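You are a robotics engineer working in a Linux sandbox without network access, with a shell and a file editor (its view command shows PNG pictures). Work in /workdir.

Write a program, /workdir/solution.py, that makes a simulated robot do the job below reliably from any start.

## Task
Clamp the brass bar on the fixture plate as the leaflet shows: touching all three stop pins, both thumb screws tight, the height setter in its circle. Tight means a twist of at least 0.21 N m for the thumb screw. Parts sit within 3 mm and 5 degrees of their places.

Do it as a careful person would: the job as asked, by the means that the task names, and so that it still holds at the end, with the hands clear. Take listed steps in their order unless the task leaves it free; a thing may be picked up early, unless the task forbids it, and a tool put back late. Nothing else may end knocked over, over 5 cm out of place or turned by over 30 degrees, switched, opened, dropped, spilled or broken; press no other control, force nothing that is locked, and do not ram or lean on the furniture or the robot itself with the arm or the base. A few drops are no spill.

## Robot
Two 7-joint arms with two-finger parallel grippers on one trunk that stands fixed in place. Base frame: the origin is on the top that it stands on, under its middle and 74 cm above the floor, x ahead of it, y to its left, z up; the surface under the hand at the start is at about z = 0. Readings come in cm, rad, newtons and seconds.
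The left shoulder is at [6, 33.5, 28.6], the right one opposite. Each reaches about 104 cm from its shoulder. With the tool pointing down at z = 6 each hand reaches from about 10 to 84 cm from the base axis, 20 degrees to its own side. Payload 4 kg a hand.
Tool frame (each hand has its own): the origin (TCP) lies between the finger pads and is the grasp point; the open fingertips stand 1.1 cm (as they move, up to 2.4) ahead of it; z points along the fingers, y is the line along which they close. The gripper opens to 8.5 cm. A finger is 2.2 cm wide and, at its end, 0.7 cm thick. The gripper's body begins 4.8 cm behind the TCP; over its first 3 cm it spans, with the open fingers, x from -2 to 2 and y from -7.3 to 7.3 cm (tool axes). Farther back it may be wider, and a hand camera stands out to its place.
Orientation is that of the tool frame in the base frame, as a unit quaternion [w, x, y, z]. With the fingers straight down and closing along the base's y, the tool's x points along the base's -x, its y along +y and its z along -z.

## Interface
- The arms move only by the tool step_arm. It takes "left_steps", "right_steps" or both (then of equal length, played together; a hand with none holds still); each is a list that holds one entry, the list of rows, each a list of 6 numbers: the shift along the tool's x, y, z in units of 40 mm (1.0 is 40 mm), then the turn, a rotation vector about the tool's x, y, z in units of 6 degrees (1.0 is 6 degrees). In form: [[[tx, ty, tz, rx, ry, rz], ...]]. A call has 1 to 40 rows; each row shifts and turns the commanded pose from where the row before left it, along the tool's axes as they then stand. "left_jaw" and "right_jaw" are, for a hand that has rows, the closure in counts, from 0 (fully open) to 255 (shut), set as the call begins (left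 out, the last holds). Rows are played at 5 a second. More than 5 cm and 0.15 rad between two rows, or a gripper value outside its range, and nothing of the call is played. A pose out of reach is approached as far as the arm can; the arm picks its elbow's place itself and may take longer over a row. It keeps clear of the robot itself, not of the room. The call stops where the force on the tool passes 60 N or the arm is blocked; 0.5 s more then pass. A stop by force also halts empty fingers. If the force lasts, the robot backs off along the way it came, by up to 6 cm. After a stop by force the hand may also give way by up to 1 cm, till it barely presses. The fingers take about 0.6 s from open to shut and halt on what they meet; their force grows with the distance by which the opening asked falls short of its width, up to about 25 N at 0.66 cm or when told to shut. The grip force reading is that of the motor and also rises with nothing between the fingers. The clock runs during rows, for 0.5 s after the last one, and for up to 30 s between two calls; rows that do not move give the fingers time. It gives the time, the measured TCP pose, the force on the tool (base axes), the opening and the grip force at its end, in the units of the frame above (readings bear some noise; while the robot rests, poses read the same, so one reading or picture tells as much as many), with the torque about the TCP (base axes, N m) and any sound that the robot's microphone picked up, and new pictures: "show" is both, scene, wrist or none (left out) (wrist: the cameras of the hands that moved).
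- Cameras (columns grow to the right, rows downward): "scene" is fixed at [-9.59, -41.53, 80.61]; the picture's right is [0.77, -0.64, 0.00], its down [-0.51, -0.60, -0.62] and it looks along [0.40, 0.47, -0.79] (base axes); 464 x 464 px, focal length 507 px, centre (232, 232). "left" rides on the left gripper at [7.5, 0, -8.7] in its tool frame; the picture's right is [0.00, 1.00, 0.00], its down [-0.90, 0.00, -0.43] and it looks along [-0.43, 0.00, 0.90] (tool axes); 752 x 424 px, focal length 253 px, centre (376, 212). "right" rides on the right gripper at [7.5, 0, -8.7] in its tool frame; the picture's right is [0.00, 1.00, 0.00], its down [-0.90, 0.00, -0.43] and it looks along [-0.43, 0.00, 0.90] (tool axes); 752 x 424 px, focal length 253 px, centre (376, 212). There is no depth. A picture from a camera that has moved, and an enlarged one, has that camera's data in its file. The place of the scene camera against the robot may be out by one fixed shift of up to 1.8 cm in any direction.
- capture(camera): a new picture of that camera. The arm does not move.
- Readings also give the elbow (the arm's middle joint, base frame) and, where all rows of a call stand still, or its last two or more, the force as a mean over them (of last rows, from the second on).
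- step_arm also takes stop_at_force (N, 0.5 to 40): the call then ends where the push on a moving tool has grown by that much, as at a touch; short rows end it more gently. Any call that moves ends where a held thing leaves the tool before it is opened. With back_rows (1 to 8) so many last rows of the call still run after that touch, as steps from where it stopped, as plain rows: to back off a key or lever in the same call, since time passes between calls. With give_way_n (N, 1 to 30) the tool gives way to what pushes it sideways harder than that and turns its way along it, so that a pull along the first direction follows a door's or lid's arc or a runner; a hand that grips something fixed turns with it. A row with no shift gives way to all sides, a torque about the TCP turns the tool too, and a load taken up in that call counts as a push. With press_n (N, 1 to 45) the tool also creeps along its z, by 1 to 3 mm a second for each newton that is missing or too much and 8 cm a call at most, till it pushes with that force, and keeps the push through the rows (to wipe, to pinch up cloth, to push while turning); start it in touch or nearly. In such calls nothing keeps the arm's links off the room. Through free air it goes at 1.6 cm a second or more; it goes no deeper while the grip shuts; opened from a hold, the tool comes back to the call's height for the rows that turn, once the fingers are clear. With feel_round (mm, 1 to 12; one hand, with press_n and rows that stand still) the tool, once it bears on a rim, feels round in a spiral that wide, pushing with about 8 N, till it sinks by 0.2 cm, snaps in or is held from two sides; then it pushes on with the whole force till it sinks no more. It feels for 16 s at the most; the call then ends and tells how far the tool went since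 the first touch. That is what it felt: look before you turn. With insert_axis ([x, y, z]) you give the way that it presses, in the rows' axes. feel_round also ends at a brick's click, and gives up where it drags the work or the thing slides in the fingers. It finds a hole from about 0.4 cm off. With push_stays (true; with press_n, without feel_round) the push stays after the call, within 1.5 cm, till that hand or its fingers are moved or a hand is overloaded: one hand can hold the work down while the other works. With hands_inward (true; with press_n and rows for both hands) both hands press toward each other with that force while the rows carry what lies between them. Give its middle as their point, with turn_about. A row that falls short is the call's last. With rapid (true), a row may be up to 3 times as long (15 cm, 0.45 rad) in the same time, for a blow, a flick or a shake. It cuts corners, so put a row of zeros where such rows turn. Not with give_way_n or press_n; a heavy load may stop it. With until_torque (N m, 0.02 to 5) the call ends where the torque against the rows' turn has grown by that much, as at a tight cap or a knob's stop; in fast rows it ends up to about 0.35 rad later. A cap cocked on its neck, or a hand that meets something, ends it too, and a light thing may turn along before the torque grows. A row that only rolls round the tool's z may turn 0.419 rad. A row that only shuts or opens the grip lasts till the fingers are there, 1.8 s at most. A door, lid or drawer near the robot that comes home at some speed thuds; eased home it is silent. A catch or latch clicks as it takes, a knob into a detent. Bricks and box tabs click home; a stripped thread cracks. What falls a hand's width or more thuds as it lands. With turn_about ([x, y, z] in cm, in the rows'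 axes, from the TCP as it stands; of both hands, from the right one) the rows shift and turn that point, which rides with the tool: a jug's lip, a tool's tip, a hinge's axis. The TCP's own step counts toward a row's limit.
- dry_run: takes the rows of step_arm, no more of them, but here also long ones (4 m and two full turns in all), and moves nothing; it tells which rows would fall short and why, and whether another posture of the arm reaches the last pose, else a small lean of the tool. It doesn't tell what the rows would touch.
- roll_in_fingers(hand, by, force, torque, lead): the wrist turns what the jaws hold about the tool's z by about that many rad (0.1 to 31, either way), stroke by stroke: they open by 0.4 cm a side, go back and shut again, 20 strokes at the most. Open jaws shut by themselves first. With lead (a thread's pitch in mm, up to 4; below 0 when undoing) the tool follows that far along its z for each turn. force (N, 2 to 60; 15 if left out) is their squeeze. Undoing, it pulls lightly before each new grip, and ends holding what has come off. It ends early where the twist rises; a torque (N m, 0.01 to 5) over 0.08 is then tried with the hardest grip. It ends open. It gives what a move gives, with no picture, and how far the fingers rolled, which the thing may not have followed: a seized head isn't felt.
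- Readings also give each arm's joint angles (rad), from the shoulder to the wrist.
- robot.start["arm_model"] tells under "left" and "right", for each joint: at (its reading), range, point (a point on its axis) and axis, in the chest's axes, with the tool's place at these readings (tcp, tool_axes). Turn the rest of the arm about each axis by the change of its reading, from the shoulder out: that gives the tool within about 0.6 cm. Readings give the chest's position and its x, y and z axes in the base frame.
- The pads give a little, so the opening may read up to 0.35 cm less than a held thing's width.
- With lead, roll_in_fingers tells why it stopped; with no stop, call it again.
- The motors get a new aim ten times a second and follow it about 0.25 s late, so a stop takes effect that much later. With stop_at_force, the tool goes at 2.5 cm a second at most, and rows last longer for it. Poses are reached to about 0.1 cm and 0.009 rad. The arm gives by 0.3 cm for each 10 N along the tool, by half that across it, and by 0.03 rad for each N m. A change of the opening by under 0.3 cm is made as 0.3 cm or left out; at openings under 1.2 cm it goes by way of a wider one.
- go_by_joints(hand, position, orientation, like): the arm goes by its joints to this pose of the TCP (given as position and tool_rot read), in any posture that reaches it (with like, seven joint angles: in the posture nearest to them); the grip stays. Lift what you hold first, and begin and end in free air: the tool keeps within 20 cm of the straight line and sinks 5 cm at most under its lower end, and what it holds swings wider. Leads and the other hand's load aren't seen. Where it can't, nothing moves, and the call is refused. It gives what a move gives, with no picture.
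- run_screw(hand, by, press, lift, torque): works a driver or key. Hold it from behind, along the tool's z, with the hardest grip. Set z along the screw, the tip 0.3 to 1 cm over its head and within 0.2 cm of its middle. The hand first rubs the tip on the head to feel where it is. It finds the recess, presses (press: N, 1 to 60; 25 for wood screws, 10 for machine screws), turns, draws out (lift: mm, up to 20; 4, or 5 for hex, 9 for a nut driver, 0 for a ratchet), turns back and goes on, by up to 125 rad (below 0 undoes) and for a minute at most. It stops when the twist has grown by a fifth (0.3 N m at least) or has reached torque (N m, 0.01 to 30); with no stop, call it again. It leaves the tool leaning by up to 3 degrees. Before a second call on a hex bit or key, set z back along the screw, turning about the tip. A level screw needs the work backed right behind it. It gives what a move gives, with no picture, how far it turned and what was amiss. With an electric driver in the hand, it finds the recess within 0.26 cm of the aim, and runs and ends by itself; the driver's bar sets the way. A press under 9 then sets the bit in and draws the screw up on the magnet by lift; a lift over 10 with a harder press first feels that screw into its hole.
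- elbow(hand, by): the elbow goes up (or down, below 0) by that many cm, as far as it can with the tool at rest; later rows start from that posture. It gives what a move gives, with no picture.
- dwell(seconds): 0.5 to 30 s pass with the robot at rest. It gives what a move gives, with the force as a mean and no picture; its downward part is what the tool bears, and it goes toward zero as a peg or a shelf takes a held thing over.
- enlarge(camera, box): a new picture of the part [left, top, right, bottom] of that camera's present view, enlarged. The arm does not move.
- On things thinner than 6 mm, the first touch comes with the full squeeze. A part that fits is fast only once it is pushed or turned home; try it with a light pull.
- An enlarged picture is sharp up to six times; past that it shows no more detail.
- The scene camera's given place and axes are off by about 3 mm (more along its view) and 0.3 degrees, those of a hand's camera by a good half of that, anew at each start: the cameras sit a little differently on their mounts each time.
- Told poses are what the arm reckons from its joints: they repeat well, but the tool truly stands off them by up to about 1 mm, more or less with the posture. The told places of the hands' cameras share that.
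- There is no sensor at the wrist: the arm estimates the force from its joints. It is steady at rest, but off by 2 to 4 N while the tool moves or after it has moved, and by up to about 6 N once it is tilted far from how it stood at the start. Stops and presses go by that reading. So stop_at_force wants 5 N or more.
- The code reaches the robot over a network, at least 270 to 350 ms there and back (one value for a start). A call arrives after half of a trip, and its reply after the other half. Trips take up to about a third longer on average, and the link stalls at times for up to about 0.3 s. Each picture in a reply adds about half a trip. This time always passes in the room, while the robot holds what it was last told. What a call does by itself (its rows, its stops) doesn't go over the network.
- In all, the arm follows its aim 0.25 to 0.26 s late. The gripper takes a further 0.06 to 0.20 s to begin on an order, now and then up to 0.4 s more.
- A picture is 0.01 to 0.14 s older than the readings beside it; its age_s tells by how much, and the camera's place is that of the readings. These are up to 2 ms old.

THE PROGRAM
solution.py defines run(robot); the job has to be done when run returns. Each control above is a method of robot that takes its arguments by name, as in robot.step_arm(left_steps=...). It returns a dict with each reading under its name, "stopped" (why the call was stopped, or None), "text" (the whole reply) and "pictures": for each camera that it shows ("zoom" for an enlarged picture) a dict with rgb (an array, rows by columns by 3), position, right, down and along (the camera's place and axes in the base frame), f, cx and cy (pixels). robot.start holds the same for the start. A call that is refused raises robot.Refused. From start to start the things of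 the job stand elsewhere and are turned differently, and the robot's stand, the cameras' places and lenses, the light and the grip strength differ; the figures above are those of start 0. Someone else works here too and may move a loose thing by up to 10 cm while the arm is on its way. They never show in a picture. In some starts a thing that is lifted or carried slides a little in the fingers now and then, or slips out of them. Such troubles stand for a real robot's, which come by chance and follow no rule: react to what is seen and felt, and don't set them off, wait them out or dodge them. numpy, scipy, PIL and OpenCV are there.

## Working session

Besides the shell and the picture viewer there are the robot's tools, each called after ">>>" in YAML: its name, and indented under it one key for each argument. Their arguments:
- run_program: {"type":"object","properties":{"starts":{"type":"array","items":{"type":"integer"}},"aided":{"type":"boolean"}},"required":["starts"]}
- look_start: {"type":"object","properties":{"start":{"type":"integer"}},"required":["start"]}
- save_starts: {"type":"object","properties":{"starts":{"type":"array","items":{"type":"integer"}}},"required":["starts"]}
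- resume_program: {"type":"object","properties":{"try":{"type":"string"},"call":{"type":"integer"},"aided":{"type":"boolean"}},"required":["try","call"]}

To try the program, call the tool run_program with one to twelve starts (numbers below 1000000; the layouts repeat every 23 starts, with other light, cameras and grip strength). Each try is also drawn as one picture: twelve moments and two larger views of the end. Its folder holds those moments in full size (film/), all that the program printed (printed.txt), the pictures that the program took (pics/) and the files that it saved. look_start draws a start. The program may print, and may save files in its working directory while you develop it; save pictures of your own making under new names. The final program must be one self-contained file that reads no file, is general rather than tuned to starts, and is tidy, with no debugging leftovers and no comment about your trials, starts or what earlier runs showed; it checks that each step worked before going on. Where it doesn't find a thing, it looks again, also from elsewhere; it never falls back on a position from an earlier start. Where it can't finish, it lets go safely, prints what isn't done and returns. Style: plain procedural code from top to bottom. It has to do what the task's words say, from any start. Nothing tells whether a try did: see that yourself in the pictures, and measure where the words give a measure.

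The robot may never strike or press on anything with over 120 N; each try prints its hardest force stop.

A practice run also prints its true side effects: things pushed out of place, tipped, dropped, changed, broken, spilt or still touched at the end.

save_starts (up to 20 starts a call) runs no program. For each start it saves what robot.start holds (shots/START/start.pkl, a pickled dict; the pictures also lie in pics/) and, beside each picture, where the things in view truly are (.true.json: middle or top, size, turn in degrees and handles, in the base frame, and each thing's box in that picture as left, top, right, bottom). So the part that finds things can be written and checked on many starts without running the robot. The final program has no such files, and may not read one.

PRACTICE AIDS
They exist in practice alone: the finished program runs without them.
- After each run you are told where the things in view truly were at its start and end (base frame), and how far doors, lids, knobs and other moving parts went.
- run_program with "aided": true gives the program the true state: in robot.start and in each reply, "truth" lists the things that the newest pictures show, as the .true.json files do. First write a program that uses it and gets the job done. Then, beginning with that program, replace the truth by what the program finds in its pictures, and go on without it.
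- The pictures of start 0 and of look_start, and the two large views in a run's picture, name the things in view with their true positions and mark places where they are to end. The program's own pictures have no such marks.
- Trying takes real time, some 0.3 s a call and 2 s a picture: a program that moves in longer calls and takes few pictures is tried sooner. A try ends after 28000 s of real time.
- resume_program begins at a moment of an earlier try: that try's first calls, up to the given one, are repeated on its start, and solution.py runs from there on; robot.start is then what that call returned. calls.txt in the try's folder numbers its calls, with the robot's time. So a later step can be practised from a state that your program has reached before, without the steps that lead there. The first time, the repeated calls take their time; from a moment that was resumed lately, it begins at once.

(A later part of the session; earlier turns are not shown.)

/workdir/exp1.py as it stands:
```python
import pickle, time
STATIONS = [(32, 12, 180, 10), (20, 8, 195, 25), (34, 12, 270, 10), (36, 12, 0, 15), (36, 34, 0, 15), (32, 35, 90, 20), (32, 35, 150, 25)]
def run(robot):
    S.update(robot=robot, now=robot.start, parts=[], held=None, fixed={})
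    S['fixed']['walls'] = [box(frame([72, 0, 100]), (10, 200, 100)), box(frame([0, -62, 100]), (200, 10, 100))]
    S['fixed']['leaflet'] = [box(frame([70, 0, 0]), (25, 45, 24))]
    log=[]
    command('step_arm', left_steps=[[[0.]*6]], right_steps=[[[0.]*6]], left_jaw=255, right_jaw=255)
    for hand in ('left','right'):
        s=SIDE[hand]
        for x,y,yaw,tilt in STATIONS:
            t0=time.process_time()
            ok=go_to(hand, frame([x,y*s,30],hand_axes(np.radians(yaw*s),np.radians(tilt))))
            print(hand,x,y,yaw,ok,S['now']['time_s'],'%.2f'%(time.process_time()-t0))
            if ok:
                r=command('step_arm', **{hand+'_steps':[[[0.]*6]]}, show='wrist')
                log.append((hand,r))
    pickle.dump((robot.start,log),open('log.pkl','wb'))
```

>>> run_program:
  starts: [12,13,14,15,16,17,18,19,20,21,22]
  aided: true

```text
start 12: the program ran to its end; ended at 115 s after 31 calls; force stops 0; side effects: none; picture: runs/013_start12/film.png
truly, at the start (base frame, cm): rest button middle [15.4, 24.1, 1.1], turned 26.0 degrees; stop pin middle [17.9, 39.4, 1.8], turned 19.0 degrees; rest button middle [27.8, 44.6, 1.1], turned 82.0 degrees; stop pin middle [39.4, 24.9, 1.8], turned 130.0 degrees; rest button middle [19.4, 14.5, 2.3], turned -52.0 degrees; stop pin middle [38.2, 49.1, 1.8], turned 105.0 degrees; brass bar middle [22.2, -8.2, 0.6], turned -10.0 degrees; heel post middle [17.4, 29.9, 2.1], turned -84.0 degrees; clamp strap middle [44.7, 4.0, 0.6], turned -7.0 degrees; heel post middle [30.5, 24.0, 2.1], turned 73.0 degrees; clamp strap middle [19.8, 13.4, 0.6], turned 111.0 degrees; height setter middle [40.9, -9.8, 1.0], turned -121.0 degrees; thumb screw middle [38.7, -35.8, 1.6], turned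 -60.0 degrees; speed knob middle [39.5, 68.5, 0.9], turned -90.0 degrees; clamping leaflet middle [62.0, 17.6, 13.3], turned -92.0 degrees; fan middle [39.5, 77.0, 1.4], turned -90.0 degrees
truly, at the end (base frame, cm): rest button middle [15.4, 24.1, 1.1], turned 26.0 degrees; stop pin middle [17.9, 39.4, 1.8], turned 19.0 degrees; rest button middle [27.8, 44.6, 1.1], turned 82.0 degrees; stop pin middle [39.4, 24.9, 1.8], turned 130.0 degrees; rest button middle [19.4, 14.5, 2.3], turned -52.0 degrees; stop pin middle [38.2, 49.1, 1.8], turned 105.0 degrees; brass bar middle [22.2, -8.2, 0.6], turned -10.0 degrees; heel post middle [17.4, 29.9, 2.1], turned -84.0 degrees; clamp strap middle [44.7, 4.0, 0.6], turned -7.0 degrees; heel post middle [30.5, 24.0, 2.1], turned 73.0 degrees; clamp strap middle [19.8, 13.4, 0.6], turned 111.0 degrees; height setter middle [40.9, -9.8, 1.0], turned -121.0 degrees; thumb screw middle [12.7, -14.6, 1.6], turned 71.0 degrees; thumb screw middle [38.7, -35.8, 1.6], turned -60.0 degrees; speed knob middle [39.5, 68.5, 0.9], turned -90.0 degrees; cover middle [29.0, 71.5, 0.8], turned -90.0 degrees
left 32 12 180 True 24.2 0.06
left 20 8 195 True 27.4 0.01
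left 34 12 270 True 33.0 0.02
left 36 12 0 True 41.0 0.03
left 36 34 0 True 45.9 0.03
left 32 35 90 True 54.1 0.03
left 32 35 150 True 58.7 0.02
right 32 12 180 True 78.4 0.05
right 20 8 195 True 81.6 0.01
right 34 12 270 True 87.5 0.02
right 36 12 0 True 95.5 0.04
right 36 34 0 True 100.5 0.02
right 32 35 90 True 108.7 0.03
right 32 35 150 True 113.3 0.02

start 13: the program ran to its end; ended at 101 s after 32 calls; force stops 0; side effects: none; picture: runs/013_start13/film.png
truly, at the start (base frame, cm): rest button middle [40.6, -0.6, 1.1], turned -40.0 degrees; stop pin middle [17.2, 6.5, 1.8], turned -94.0 degrees; rest button middle [29.7, 30.9, 1.1], turned 136.0 degrees; stop pin middle [43.8, 3.8, 1.8], turned 66.0 degrees; rest button middle [16.6, 11.8, 1.1], turned 106.0 degrees; stop pin middle [44.7, 20.9, 1.8], turned 15.0 degrees; brass bar middle [47.8, -39.5, 0.6], turned 21.0 degrees; heel post middle [35.1, 9.2, 0.9], turned 30.0 degrees; heel post middle [39.6, -9.7, 2.1], turned -81.0 degrees; clamp strap middle [22.8, -48.2, 0.6], turned -164.0 degrees; height setter middle [38.2, -28.3, 1.0], turned 40.0 degrees; thumb screw middle [22.5, -25.2, 1.6], turned 125.0 degrees; clamping leaflet middle [57.7, -6.9, 13.3], turned -89.0 degrees
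truly, at the end (base frame, cm): rest button middle [40.6, -0.6, 1.1], turned -40.0 degrees; stop pin middle [17.2, 6.5, 1.8], turned -94.0 degrees; rest button middle [29.7, 30.9, 1.1], turned 136.0 degrees; stop pin middle [43.8, 3.8, 1.8], turned 66.0 degrees; rest button middle [16.6, 11.8, 1.1], turned 106.0 degrees; stop pin middle [44.7, 20.9, 1.8], turned 15.0 degrees; brass bar middle [47.8, -39.5, 0.6], turned 21.0 degrees; heel post middle [35.1, 9.2, 0.9], turned 30.0 degrees; clamp strap middle [11.8, -10.3, 0.6], turned 68.0 degrees; heel post middle [39.6, -9.7, 2.1], turned -81.0 degrees; clamp strap middle [22.8, -48.2, 0.6], turned -164.0 degrees; height setter middle [38.2, -28.3, 1.0], turned 40.0 degrees; thumb screw middle [22.5, -25.2, 1.6], turned 125.0 degrees; thumb screw middle [5.6, -21.1, 1.6], turned 138.0 degrees; speed knob middle [34.5, 53.5, 0.9], turned -90.0 degrees; cover middle [24.0, 56.5, 0.8], turned -90.0 degrees
left 32 12 180 True 13.1 0.07
left 20 8 195 True 16.2 0.01
left 34 12 270 True 21.7 0.03
left 36 12 0 True 29.6 0.02
left 36 34 0 True 34.3 0.02
left 32 35 90 True 42.4 0.03
left 32 35 150 True 46.8 0.02
right 32 12 180 True 66.3 0.05
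right 20 8 195 True 69.3 0.02
right 34 12 270 True 74.8 0.02
right 36 12 0 True 82.7 0.03
right 36 34 0 True 87.4 0.02
right 32 35 90 True 95.5 0.03
right 32 35 150 True 99.8 0.02

start 14: the program ran to its end; ended at 103 s after 32 calls; force stops 0; side effects: none; picture: runs/013_start14/film.png
truly, at the start (base frame, cm): rest button middle [43.9, -10.7, 1.1], turned -36.0 degrees; stop pin middle [26.4, -4.6, 1.8], turned 10.0 degrees; rest button middle [41.5, -8.0, 0.8], turned 88.0 degrees; stop pin middle [8.8, -9.2, 1.8], turned -123.0 degrees; rest button middle [8.3, 2.9, 1.1], turned 118.0 degrees; stop pin middle [45.5, -17.7, 1.8], turned -164.0 degrees; brass bar middle [31.0, -44.8, 0.6], turned 82.0 degrees; heel post middle [41.4, -16.7, 2.1], turned -5.0 degrees; clamp strap middle [18.1, -16.6, 0.6], turned -76.0 degrees; heel post middle [45.6, -4.8, 2.1], turned -94.0 degrees; height setter middle [25.7, -58.9, 1.0], turned -68.0 degrees; thumb screw middle [34.1, -63.0, 1.6], turned -20.0 degrees; thumb screw middle [41.2, -36.2, 1.6], turned -126.0 degrees; clamping leaflet middle [58.7, -25.4, 13.3], turned -90.0 degrees
truly, at the end (base frame, cm): rest button middle [43.9, -10.7, 1.1], turned -36.0 degrees; stop pin middle [26.4, -4.6, 1.8], turned 10.0 degrees; rest button middle [41.5, -8.0, 0.8], turned 88.0 degrees; stop pin middle [8.8, -9.2, 1.8], turned -123.0 degrees; rest button middle [8.3, 2.9, 1.1], turned 118.0 degrees; stop pin middle [45.5, -17.7, 1.8], turned -164.0 degrees; brass bar middle [31.0, -44.8, 0.6], turned 82.0 degrees; heel post middle [41.4, -16.7, 2.1], turned -5.0 degrees; clamp strap middle [18.1, -16.6, 0.6], turned -76.0 degrees; heel post middle [45.6, -4.8, 2.1], turned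 -94.0 degrees; clamp strap middle [14.9, -48.6, 0.6], turned 163.0 degrees; height setter middle [25.7, -58.9, 1.0], turned -68.0 degrees; thumb screw middle [34.1, -63.0, 1.6], turned -20.0 degrees; thumb screw middle [41.2, -36.2, 1.6], turned -126.0 degrees; fan middle [39.5, 47.0, 1.4], turned -90.0 degrees; cover middle [29.0, 41.5, 0.8], turned -90.0 degrees
left 32 12 180 True 13.8 0.08
left 20 8 195 True 16.8 0.02
left 34 12 270 True 22.5 0.02
left 36 12 0 True 30.4 0.03
left 36 34 0 True 35.3 0.02
left 32 35 90 True 43.4 0.03
left 32 35 150 True 48.0 0.02
right 32 12 180 True 67.7 0.06
right 20 8 195 True 70.8 0.02
right 34 12 270 True 76.5 0.02
right 36 12 0 True 84.5 0.03
right 36 34 0 True 89.3 0.02
right 32 35 90 True 97.5 0.03
right 32 35 150 True 102.0 0.02

start 15: the program ran to its end; ended at 101 s after 31 calls; force stops 0; side effects: none; picture: runs/013_start15/film.png
truly, at the start (base frame, cm): rest button middle [45.1, 4.3, 1.1], turned -67.0 degrees; stop pin middle [23.6, 20.1, 1.8], turned 113.0 degrees; rest button middle [13.3, 6.7, 1.1], turned 142.0 degrees; stop pin middle [38.7, -0.9, 1.8], turned -57.0 degrees; rest button middle [47.3, -21.9, 1.1], turned -136.0 degrees; stop pin middle [48.6, -8.7, 1.8], turned 40.0 degrees; brass bar middle [27.6, -35.5, 0.6], turned 87.0 degrees; heel post middle [60.2, 6.7, 2.1], turned -153.0 degrees; clamp strap middle [12.9, -22.6, 0.6], turned 56.0 degrees; heel post middle [42.8, 29.1, 2.1], turned -164.0 degrees; clamp strap middle [13.2, -40.1, 0.6], turned -97.0 degrees; height setter middle [39.1, -28.0, 1.0], turned 21.0 degrees; thumb screw middle [38.7, -34.6, 1.6], turned -30.0 degrees; thumb screw middle [37.3, -54.3, 1.6], turned 18.0 degrees; clamping leaflet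 middle [61.4, -18.0, 13.3], turned -90.0 degrees
truly, at the end (base frame, cm): rest button middle [45.1, 4.3, 1.1], turned -67.0 degrees; stop pin middle [23.6, 20.1, 1.8], turned 113.0 degrees; rest button middle [13.3, 6.7, 1.1], turned 142.0 degrees; stop pin middle [38.7, -0.9, 1.8], turned -57.0 degrees; rest button middle [47.3, -21.9, 1.1], turned -136.0 degrees; stop pin middle [48.6, -8.7, 1.8], turned 40.0 degrees; brass bar middle [27.6, -35.5, 0.6], turned 87.0 degrees; heel post middle [60.2, 6.7, 2.1], turned -153.0 degrees; clamp strap middle [12.9, -22.6, 0.6], turned 56.0 degrees; heel post middle [42.8, 29.1, 2.1], turned -164.0 degrees; clamp strap middle [13.2, -40.1, 0.6], turned -97.0 degrees; thumb screw middle [38.7, -34.6, 1.6], turned -30.0 degrees; thumb screw middle [37.3, -54.3, 1.6], turned 18.0 degrees; cover middle [29.0, 51.5, 0.8], turned -90.0 degrees; speed knob middle [39.5, 48.5, 0.9], turned -90.0 degrees; fan middle [39.5, 57.0, 1.4], turned -90.0 degrees
left 32 12 180 True 10.0 0.04
left 20 8 195 True 13.3 0.01
left 34 12 270 True 19.0 0.03
left 36 12 0 True 27.1 0.03
left 36 34 0 True 32.1 0.03
left 32 35 90 True 40.3 0.03
left 32 35 150 True 45.0 0.02
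right 32 12 180 True 64.9 0.06
right 20 8 195 True 68.0 0.01
right 34 12 270 True 73.6 0.02
right 36 12 0 True 81.6 0.02
right 36 34 0 True 86.6 0.03
right 32 35 90 True 94.8 0.04
right 32 35 150 True 99.4 0.02

start 16: the program ran to its end; ended at 101 s after 31 calls; force stops 0; side effects: none; picture: runs/013_start16/film.png
truly, at the start (base frame, cm): rest button middle [23.3, 11.5, 1.1], turned 36.0 degrees; stop pin middle [14.9, 11.9, 1.8], turned 70.0 degrees; rest button middle [41.2, 41.3, 1.1], turned 119.0 degrees; stop pin middle [44.5, 2.4, 1.8], turned -17.0 degrees; rest button middle [44.2, -13.8, 1.1], turned 72.0 degrees; stop pin middle [22.8, 17.5, 1.8], turned -70.0 degrees; brass bar middle [11.8, -5.8, 0.6], turned -3.0 degrees; heel post middle [43.7, 29.5, 2.1], turned -95.0 degrees; clamp strap middle [28.0, -43.1, 0.6], turned 172.0 degrees; heel post middle [42.8, -12.1, 0.9], turned -93.0 degrees; clamp strap middle [15.8, -28.7, 0.6], turned -176.0 degrees; height setter middle [25.4, -24.8, 1.0], turned -55.0 degrees; thumb screw middle [41.9, -22.9, 1.6], turned -107.0 degrees; thumb screw middle [53.2, -29.4, 1.6], turned 40.0 degrees; clamping leaflet middle [59.7, 5.8, 13.3], turned -89.0 degrees
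truly, at the end (base frame, cm): rest button middle [23.3, 11.5, 1.1], turned 36.0 degrees; stop pin middle [14.9, 11.9, 1.8], turned 70.0 degrees; rest button middle [41.2, 41.3, 1.1], turned 119.0 degrees; stop pin middle [22.8, 17.5, 1.8], turned -70.0 degrees; brass bar middle [11.8, -5.8, 0.6], turned -3.0 degrees; heel post middle [43.7, 29.5, 2.1], turned -95.0 degrees; clamp strap middle [28.0, -43.1, 0.6], turned 172.0 degrees; clamp strap middle [15.8, -28.7, 0.6], turned -176.0 degrees; height setter middle [25.4, -24.8, 1.0], turned -55.0 degrees; thumb screw middle [41.9, -22.9, 1.6], turned -107.0 degrees; thumb screw middle [53.2, -29.4, 1.6], turned 40.0 degrees; speed knob middle [39.5, 58.5, 0.9], turned -90.0 degrees; cover middle [29.0, 61.5, 0.8], turned -90.0 degrees; fan middle [39.5, 67.0, 1.4], turned -90.0 degrees
left 32 12 180 True 10.8 0.04
left 20 8 195 True 14.1 0.01
left 34 12 270 True 19.8 0.03
left 36 12 0 True 27.9 0.04
left 36 34 0 True 32.8 0.03
left 32 35 90 True 41.0 0.03
left 32 35 150 True 45.6 0.01
right 32 12 180 True 65.4 0.05
right 20 8 195 True 68.5 0.01
right 34 12 270 True 74.2 0.02
right 36 12 0 True 82.2 0.03
right 36 34 0 True 87.1 0.03
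right 32 35 90 True 95.4 0.03
right 32 35 150 True 100.0 0.02

start 17: the program ran to its end; ended at 100 s after 31 calls; force stops 0; side effects: none; picture: runs/013_start17/film.png
truly, at the start (base frame, cm): rest button middle [41.1, 15.2, 1.1], turned 44.0 degrees; stop pin middle [34.5, 52.4, 1.8], turned 90.0 degrees; rest button middle [34.0, 21.6, 0.7], turned -95.0 degrees; stop pin middle [40.9, 25.5, 1.8], turned -40.0 degrees; rest button middle [38.2, 30.3, 1.1], turned -170.0 degrees; stop pin middle [22.8, 52.6, 1.8], turned -26.0 degrees; brass bar middle [26.2, -27.5, 0.6], turned -67.0 degrees; heel post middle [36.2, 11.9, 2.1], turned 63.0 degrees; clamp strap middle [38.6, 3.5, 0.6], turned 74.0 degrees; heel post middle [4.2, 23.8, 2.1], turned 75.0 degrees; clamp strap middle [44.4, -26.1, 0.6], turned 51.0 degrees; height setter middle [21.6, -6.6, 1.0], turned 178.0 degrees; thumb screw middle [7.7, -21.3, 1.6], turned 82.0 degrees; thumb screw middle [15.6, -16.4, 1.6], turned -112.0 degrees; clamping leaflet middle [54.9, 16.9, 13.3], turned -89.0 degrees
truly, at the end (base frame, cm): rest button middle [41.1, 15.2, 1.1], turned 44.0 degrees; stop pin middle [34.5, 52.4, 1.8], turned 90.0 degrees; rest button middle [34.0, 21.6, 0.7], turned -95.0 degrees; stop pin middle [40.9, 25.5, 1.8], turned -40.0 degrees; rest button middle [38.2, 30.3, 1.1], turned -170.0 degrees; stop pin middle [22.8, 52.6, 1.8], turned -26.0 degrees; brass bar middle [26.2, -27.5, 0.6], turned -67.0 degrees; heel post middle [36.2, 11.9, 2.1], turned 63.0 degrees; clamp strap middle [38.6, 3.5, 0.6], turned 74.0 degrees; heel post middle [4.2, 23.8, 2.1], turned 75.0 degrees; height setter middle [21.6, -6.6, 1.0], turned 178.0 degrees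; thumb screw middle [7.7, -21.3, 1.6], turned 82.0 degrees; thumb screw middle [15.6, -16.4, 1.6], turned -112.0 degrees; speed knob middle [34.5, 73.5, 0.9], turned -90.0 degrees; cover middle [24.0, 76.5, 0.8], turned -90.0 degrees
left 32 12 180 True 11.4 0.04
left 20 8 195 True 14.3 0.01
left 34 12 270 True 19.9 0.02
left 36 12 0 True 27.7 0.03
left 36 34 0 True 32.5 0.03
left 32 35 90 True 40.6 0.03
left 32 35 150 True 45.0 0.02
right 32 12 180 True 64.6 0.06
right 20 8 195 True 67.6 0.01
right 34 12 270 True 73.1 0.02
right 36 12 0 True 81.0 0.03
right 36 34 0 True 85.7 0.02
right 32 35 90 True 93.8 0.03
right 32 35 150 True 98.2 0.03

start 18: the program ran to its end; ended at 101 s after 31 calls; force stops 0; side effects: none; picture: runs/013_start18/film.png
truly, at the start (base frame, cm): rest button middle [41.8, 24.5, 1.1], turned 9.0 degrees; stop pin middle [42.9, -3.4, 1.8], turned -69.0 degrees; rest button middle [13.5, 14.3, 0.8], turned 109.0 degrees; stop pin middle [39.7, 10.1, 1.8], turned -70.0 degrees; rest button middle [13.7, -16.3, 1.1], turned -171.0 degrees; stop pin middle [16.4, -2.2, 1.8], turned 50.0 degrees; brass bar middle [18.5, -25.8, 0.6], turned 149.0 degrees; heel post middle [33.3, 27.8, 2.1], turned 165.0 degrees; clamp strap middle [30.6, -24.9, 0.6], turned 13.0 degrees; heel post middle [39.3, -8.1, 2.1], turned 124.0 degrees; clamp strap middle [49.5, -29.7, 0.6], turned -4.0 degrees; height setter middle [51.6, -37.0, 1.0], turned -165.0 degrees; thumb screw middle [38.3, -15.8, 1.6], turned -32.0 degrees; thumb screw middle [17.7, -34.9, 1.6], turned -133.0 degrees; clamping leaflet middle [56.5, -5.0, 13.3], turned -86.0 degrees
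truly, at the end (base frame, cm): stop pin middle [42.9, -3.4, 1.8], turned -69.0 degrees; rest button middle [13.5, 14.3, 0.8], turned 109.0 degrees; rest button middle [13.7, -16.3, 1.1], turned -171.0 degrees; stop pin middle [16.4, -2.2, 1.8], turned 50.0 degrees; brass bar middle [18.5, -25.8, 0.6], turned 149.0 degrees; heel post middle [33.3, 27.8, 2.1], turned 165.0 degrees; clamp strap middle [30.6, -24.9, 0.6], turned 13.0 degrees; heel post middle [39.3, -8.1, 2.1], turned 124.0 degrees; clamp strap middle [49.5, -29.7, 0.6], turned -4.0 degrees; height setter middle [51.6, -37.0, 1.0], turned -165.0 degrees; thumb screw middle [38.3, -15.8, 1.6], turned -32.0 degrees; thumb screw middle [17.7, -34.9, 1.6], turned -133.0 degrees; speed knob middle [34.5, 53.5, 0.9], turned -90.0 degrees; cover middle [24.0, 56.5, 0.8], turned -90.0 degrees; fan middle [34.5, 62.0, 1.4], turned -90.0 degrees; clamping leaflet middle [56.5, -5.0, 13.3], turned -86.0 degrees
left 32 12 180 True 10.1 0.03
left 20 8 195 True 13.2 0.02
left 34 12 270 True 19.0 0.02
left 36 12 0 True 27.0 0.03
left 36 34 0 True 31.9 0.03
left 32 35 90 True 40.2 0.03
left 32 35 150 True 44.7 0.02
right 32 12 180 True 64.6 0.05
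right 20 8 195 True 67.9 0.01
right 34 12 270 True 73.6 0.02
right 36 12 0 True 81.6 0.03
right 36 34 0 True 86.5 0.02
right 32 35 90 True 94.8 0.03
right 32 35 150 True 99.5 0.02

start 19: the program ran to its end; ended at 99 s after 31 calls; force stops 0; side effects: none; picture: runs/013_start19/film.png
truly, at the start (base frame, cm): rest button middle [37.2, -3.0, 1.1], turned 146.0 degrees; stop pin middle [18.6, -5.6, 1.8], turned 69.0 degrees; rest button middle [40.3, 5.3, 1.1], turned 43.0 degrees; stop pin middle [37.2, -10.8, 1.8], turned 173.0 degrees; rest button middle [7.7, -2.3, 1.1], turned -110.0 degrees; brass bar middle [37.0, -27.0, 0.6], turned -140.0 degrees; clamp strap middle [52.4, -42.8, 0.6], turned 27.0 degrees; heel post middle [18.0, 31.5, 2.1], turned 153.0 degrees; clamp strap middle [12.9, -23.5, 0.6], turned 125.0 degrees; height setter middle [55.1, -32.6, 1.0], turned -75.0 degrees; thumb screw middle [18.0, -35.0, 1.6], turned -70.0 degrees; thumb screw middle [22.9, -25.3, 1.6], turned 161.0 degrees; clamping leaflet middle [55.8, -2.4, 13.3], turned -97.0 degrees
truly, at the end (base frame, cm): stop pin middle [18.6, -5.6, 1.8], turned 69.0 degrees; rest button middle [40.3, 5.3, 1.1], turned 43.0 degrees; rest button middle [7.7, -2.3, 1.1], turned -110.0 degrees; stop pin middle [9.9, -7.9, 1.8], turned 99.0 degrees; brass bar middle [37.0, -27.0, 0.6], turned -140.0 degrees; heel post middle [13.5, 27.3, 2.1], turned -12.0 degrees; clamp strap middle [52.4, -42.8, 0.6], turned 27.0 degrees; heel post middle [18.0, 31.5, 2.1], turned 153.0 degrees; clamp strap middle [12.9, -23.5, 0.6], turned 125.0 degrees; thumb screw middle [18.0, -35.0, 1.6], turned -70.0 degrees; thumb screw middle [22.9, -25.3, 1.6], turned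 161.0 degrees; speed knob middle [34.5, 53.5, 0.9], turned -90.0 degrees; cover middle [24.0, 56.5, 0.8], turned -90.0 degrees; fan middle [34.5, 62.0, 1.4], turned -90.0 degrees
left 32 12 180 True 11.1 0.04
left 20 8 195 True 14.1 0.02
left 34 12 270 True 19.6 0.02
left 36 12 0 True 27.4 0.03
left 36 34 0 True 32.2 0.03
left 32 35 90 True 40.2 0.03
left 32 35 150 True 44.6 0.02
right 32 12 180 True 64.1 0.05
right 20 8 195 True 67.0 0.01
right 34 12 270 True 72.5 0.02
right 36 12 0 True 80.4 0.03
right 36 34 0 True 85.2 0.03
right 32 35 90 True 93.2 0.03
right 32 35 150 True 97.6 0.02

start 20: the program ran to its end; ended at 114 s after 31 calls; force stops 0; side effects: none; picture: runs/013_start20/film.png
truly, at the start (base frame, cm): rest button middle [11.8, 19.7, 1.1], turned 26.0 degrees; rest button middle [20.8, 20.5, 0.8], turned -86.0 degrees; stop pin middle [24.1, 25.5, 1.8], turned -138.0 degrees; rest button middle [44.6, 11.7, 1.1], turned 120.0 degrees; stop pin middle [29.6, 42.4, 1.8], turned -99.0 degrees; brass bar middle [22.6, -11.6, 0.6], turned -88.0 degrees; heel post middle [43.5, 16.6, 2.1], turned -55.0 degrees; clamp strap middle [44.4, -7.6, 0.6], turned -77.0 degrees; heel post middle [46.9, 40.2, 2.1], turned -168.0 degrees; clamp strap middle [53.5, -19.4, 0.6], turned -169.0 degrees; height setter middle [19.5, -24.5, 1.0], turned 61.0 degrees; thumb screw middle [49.8, -29.0, 1.6], turned 115.0 degrees; thumb screw middle [14.1, 6.7, 1.6], turned 36.0 degrees; clamping leaflet middle [61.8, 5.6, 13.3], turned -88.0 degrees; speed knob middle [39.5, 68.5, 0.9], turned -90.0 degrees
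truly, at the end (base frame, cm): rest button middle [11.8, 19.7, 1.1], turned 26.0 degrees; stop pin middle [19.0, 41.4, 1.8], turned 89.0 degrees; rest button middle [20.8, 20.5, 0.8], turned -86.0 degrees; stop pin middle [24.1, 25.5, 1.8], turned -138.0 degrees; rest button middle [44.6, 11.7, 1.1], turned 120.0 degrees; stop pin middle [29.6, 42.4, 1.8], turned -99.0 degrees; brass bar middle [22.6, -11.6, 0.6], turned -88.0 degrees; heel post middle [43.5, 16.6, 2.1], turned -55.0 degrees; clamp strap middle [44.4, -7.6, 0.6], turned -77.0 degrees; heel post middle [46.9, 40.2, 2.1], turned -168.0 degrees; clamp strap middle [53.5, -19.4, 0.6], turned -169.0 degrees; height setter middle [19.5, -24.5, 1.0], turned 61.0 degrees; thumb screw middle [49.8, -29.0, 1.6], turned 115.0 degrees; thumb screw middle [14.1, 6.7, 1.6], turned 36.0 degrees; speed knob middle [39.5, 68.5, 0.9], turned -90.0 degrees; cover middle [29.0, 71.5, 0.8], turned -90.0 degrees
left 32 12 180 True 24.3 0.06
left 20 8 195 True 27.4 0.02
left 34 12 270 True 33.0 0.02
left 36 12 0 True 41.0 0.03
left 36 34 0 True 45.8 0.03
left 32 35 90 True 53.9 0.03
left 32 35 150 True 58.5 0.02
right 32 12 180 True 78.2 0.05
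right 20 8 195 True 81.3 0.01
right 34 12 270 True 87.1 0.02
right 36 12 0 True 95.0 0.03
right 36 34 0 True 99.9 0.02
right 32 35 90 True 108.1 0.03
right 32 35 150 True 112.6 0.02

start 21: the program ran to its end; ended at 115 s after 31 calls; force stops 0; side effects: none; picture: runs/013_start21/film.png
truly, at the start (base frame, cm): rest button middle [34.8, 24.7, 1.1], turned 118.0 degrees; stop pin middle [11.7, 38.8, 1.8], turned 176.0 degrees; rest button middle [40.3, 12.0, 1.1], turned -150.0 degrees; stop pin middle [21.6, 36.5, 1.8], turned -25.0 degrees; rest button middle [43.7, 26.0, 1.1], turned -140.0 degrees; stop pin middle [16.9, 23.8, 1.8], turned -123.0 degrees; brass bar middle [50.5, -27.7, 0.6], turned -179.0 degrees; heel post middle [11.9, 22.5, 2.1], turned -170.0 degrees; clamp strap middle [45.1, 19.0, 0.6], turned -41.0 degrees; heel post middle [50.8, 37.3, 2.1], turned -27.0 degrees; clamp strap middle [46.7, 5.4, 0.6], turned -45.0 degrees; height setter middle [21.5, -22.5, 1.0], turned 129.0 degrees; thumb screw middle [32.0, -9.3, 1.6], turned 175.0 degrees; thumb screw middle [47.0, -12.1, 1.6], turned 173.0 degrees; clamping leaflet middle [62.9, 12.7, 13.3], turned -89.0 degrees; speed knob middle [39.5, 68.5, 0.9], turned -90.0 degrees
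truly, at the end (base frame, cm): rest button middle [34.8, 24.7, 1.1], turned 118.0 degrees; stop pin middle [11.7, 38.8, 1.8], turned 176.0 degrees; rest button middle [40.3, 12.0, 1.1], turned -150.0 degrees; stop pin middle [21.6, 36.5, 1.8], turned -25.0 degrees; stop pin middle [16.9, 23.8, 1.8], turned -123.0 degrees; brass bar middle [50.5, -27.7, 0.6], turned -179.0 degrees; heel post middle [11.9, 22.5, 2.1], turned -170.0 degrees; clamp strap middle [45.1, 19.0, 0.6], turned -41.0 degrees; clamp strap middle [46.7, 5.4, 0.6], turned -45.0 degrees; height setter middle [21.5, -22.5, 1.0], turned 129.0 degrees; thumb screw middle [32.0, -9.3, 1.6], turned 175.0 degrees; thumb screw middle [47.0, -12.1, 1.6], turned 173.0 degrees; speed knob middle [39.5, 68.5, 0.9], turned -90.0 degrees; cover middle [29.0, 71.5, 0.8], turned -90.0 degrees; fan middle [39.5, 77.0, 1.4], turned -90.0 degrees
left 32 12 180 True 24.8 0.06
left 20 8 195 True 28.1 0.01
left 34 12 270 True 33.8 0.02
left 36 12 0 True 41.7 0.03
left 36 34 0 True 46.7 0.03
left 32 35 90 True 54.9 0.03
left 32 35 150 True 59.5 0.01
right 32 12 180 True 79.3 0.05
right 20 8 195 True 82.4 0.01
right 34 12 270 True 88.1 0.02
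right 36 12 0 True 96.2 0.03
right 36 34 0 True 101.2 0.02
right 32 35 90 True 109.4 0.03
right 32 35 150 True 114.0 0.02

start 22: the program ran to its end; ended at 105 s after 32 calls; force stops 0; side effects: none; picture: runs/013_start22/film.png
truly, at the start (base frame, cm): rest button middle [16.8, 2.4, 1.1], turned -163.0 degrees; stop pin middle [42.5, 17.3, 1.8], turned 135.0 degrees; rest button middle [41.9, 12.2, 1.1], turned 77.0 degrees; stop pin middle [15.0, 8.1, 1.8], turned -57.0 degrees; rest button middle [23.0, 1.6, 1.1], turned 56.0 degrees; stop pin middle [38.4, -13.7, 1.8], turned -166.0 degrees; brass bar middle [11.7, -6.1, 0.6], turned -124.0 degrees; heel post middle [31.2, 10.0, 2.1], turned 133.0 degrees; clamp strap middle [43.6, -20.5, 0.6], turned 104.0 degrees; heel post middle [43.0, -6.8, 2.1], turned -35.0 degrees; clamp strap middle [28.1, -45.9, 0.6], turned 180.0 degrees; height setter middle [29.9, -24.0, 1.0], turned 84.0 degrees; thumb screw middle [21.4, -31.5, 1.6], turned -89.0 degrees; thumb screw middle [45.9, -30.8, 1.6], turned -61.0 degrees; clamping leaflet middle [60.6, -10.1, 13.3], turned -94.0 degrees
truly, at the end (base frame, cm): rest button middle [16.8, 2.4, 1.1], turned -163.0 degrees; stop pin middle [42.5, 17.3, 1.8], turned 135.0 degrees; rest button middle [41.9, 12.2, 1.1], turned 77.0 degrees; stop pin middle [15.0, 8.1, 1.8], turned -57.0 degrees; rest button middle [23.0, 1.6, 1.1], turned 56.0 degrees; stop pin middle [38.4, -13.7, 1.8], turned -166.0 degrees; brass bar middle [11.7, -6.1, 0.6], turned -124.0 degrees; heel post middle [31.2, 10.0, 2.1], turned 133.0 degrees; clamp strap middle [43.6, -20.5, 0.6], turned 104.0 degrees; heel post middle [43.0, -6.8, 2.1], turned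 -35.0 degrees; clamp strap middle [28.1, -45.9, 0.6], turned 180.0 degrees; height setter middle [29.9, -24.0, 1.0], turned 84.0 degrees; thumb screw middle [21.4, -31.5, 1.6], turned -89.0 degrees; thumb screw middle [45.9, -30.8, 1.6], turned -61.0 degrees; cover middle [29.0, 56.5, 0.8], turned -90.0 degrees; speed knob middle [39.5, 53.5, 0.9], turned -90.0 degrees
left 32 12 180 True 15.6 0.06
left 20 8 195 True 18.6 0.01
left 34 12 270 True 24.1 0.02
left 36 12 0 True 32.1 0.02
left 36 34 0 True 36.9 0.03
left 32 35 90 True 45.1 0.04
left 32 35 150 True 49.6 0.02
right 32 12 180 True 69.3 0.06
right 20 8 195 True 72.4 0.02
right 34 12 270 True 78.0 0.02
right 36 12 0 True 86.0 0.03
right 36 34 0 True 90.9 0.03
right 32 35 90 True 99.1 0.03
right 32 35 150 True 103.6 0.02
```

```bash
cd /workdir; sed -i "s/^            print(hand,x,y,yaw,ok.*/            if not ok: print(hand,x,y,yaw,ok)/" exp1.py; cat src/00_head.py src/10_geom.py src/20_motion.py exp1.py > solution.py
```

```text
(no output)
```

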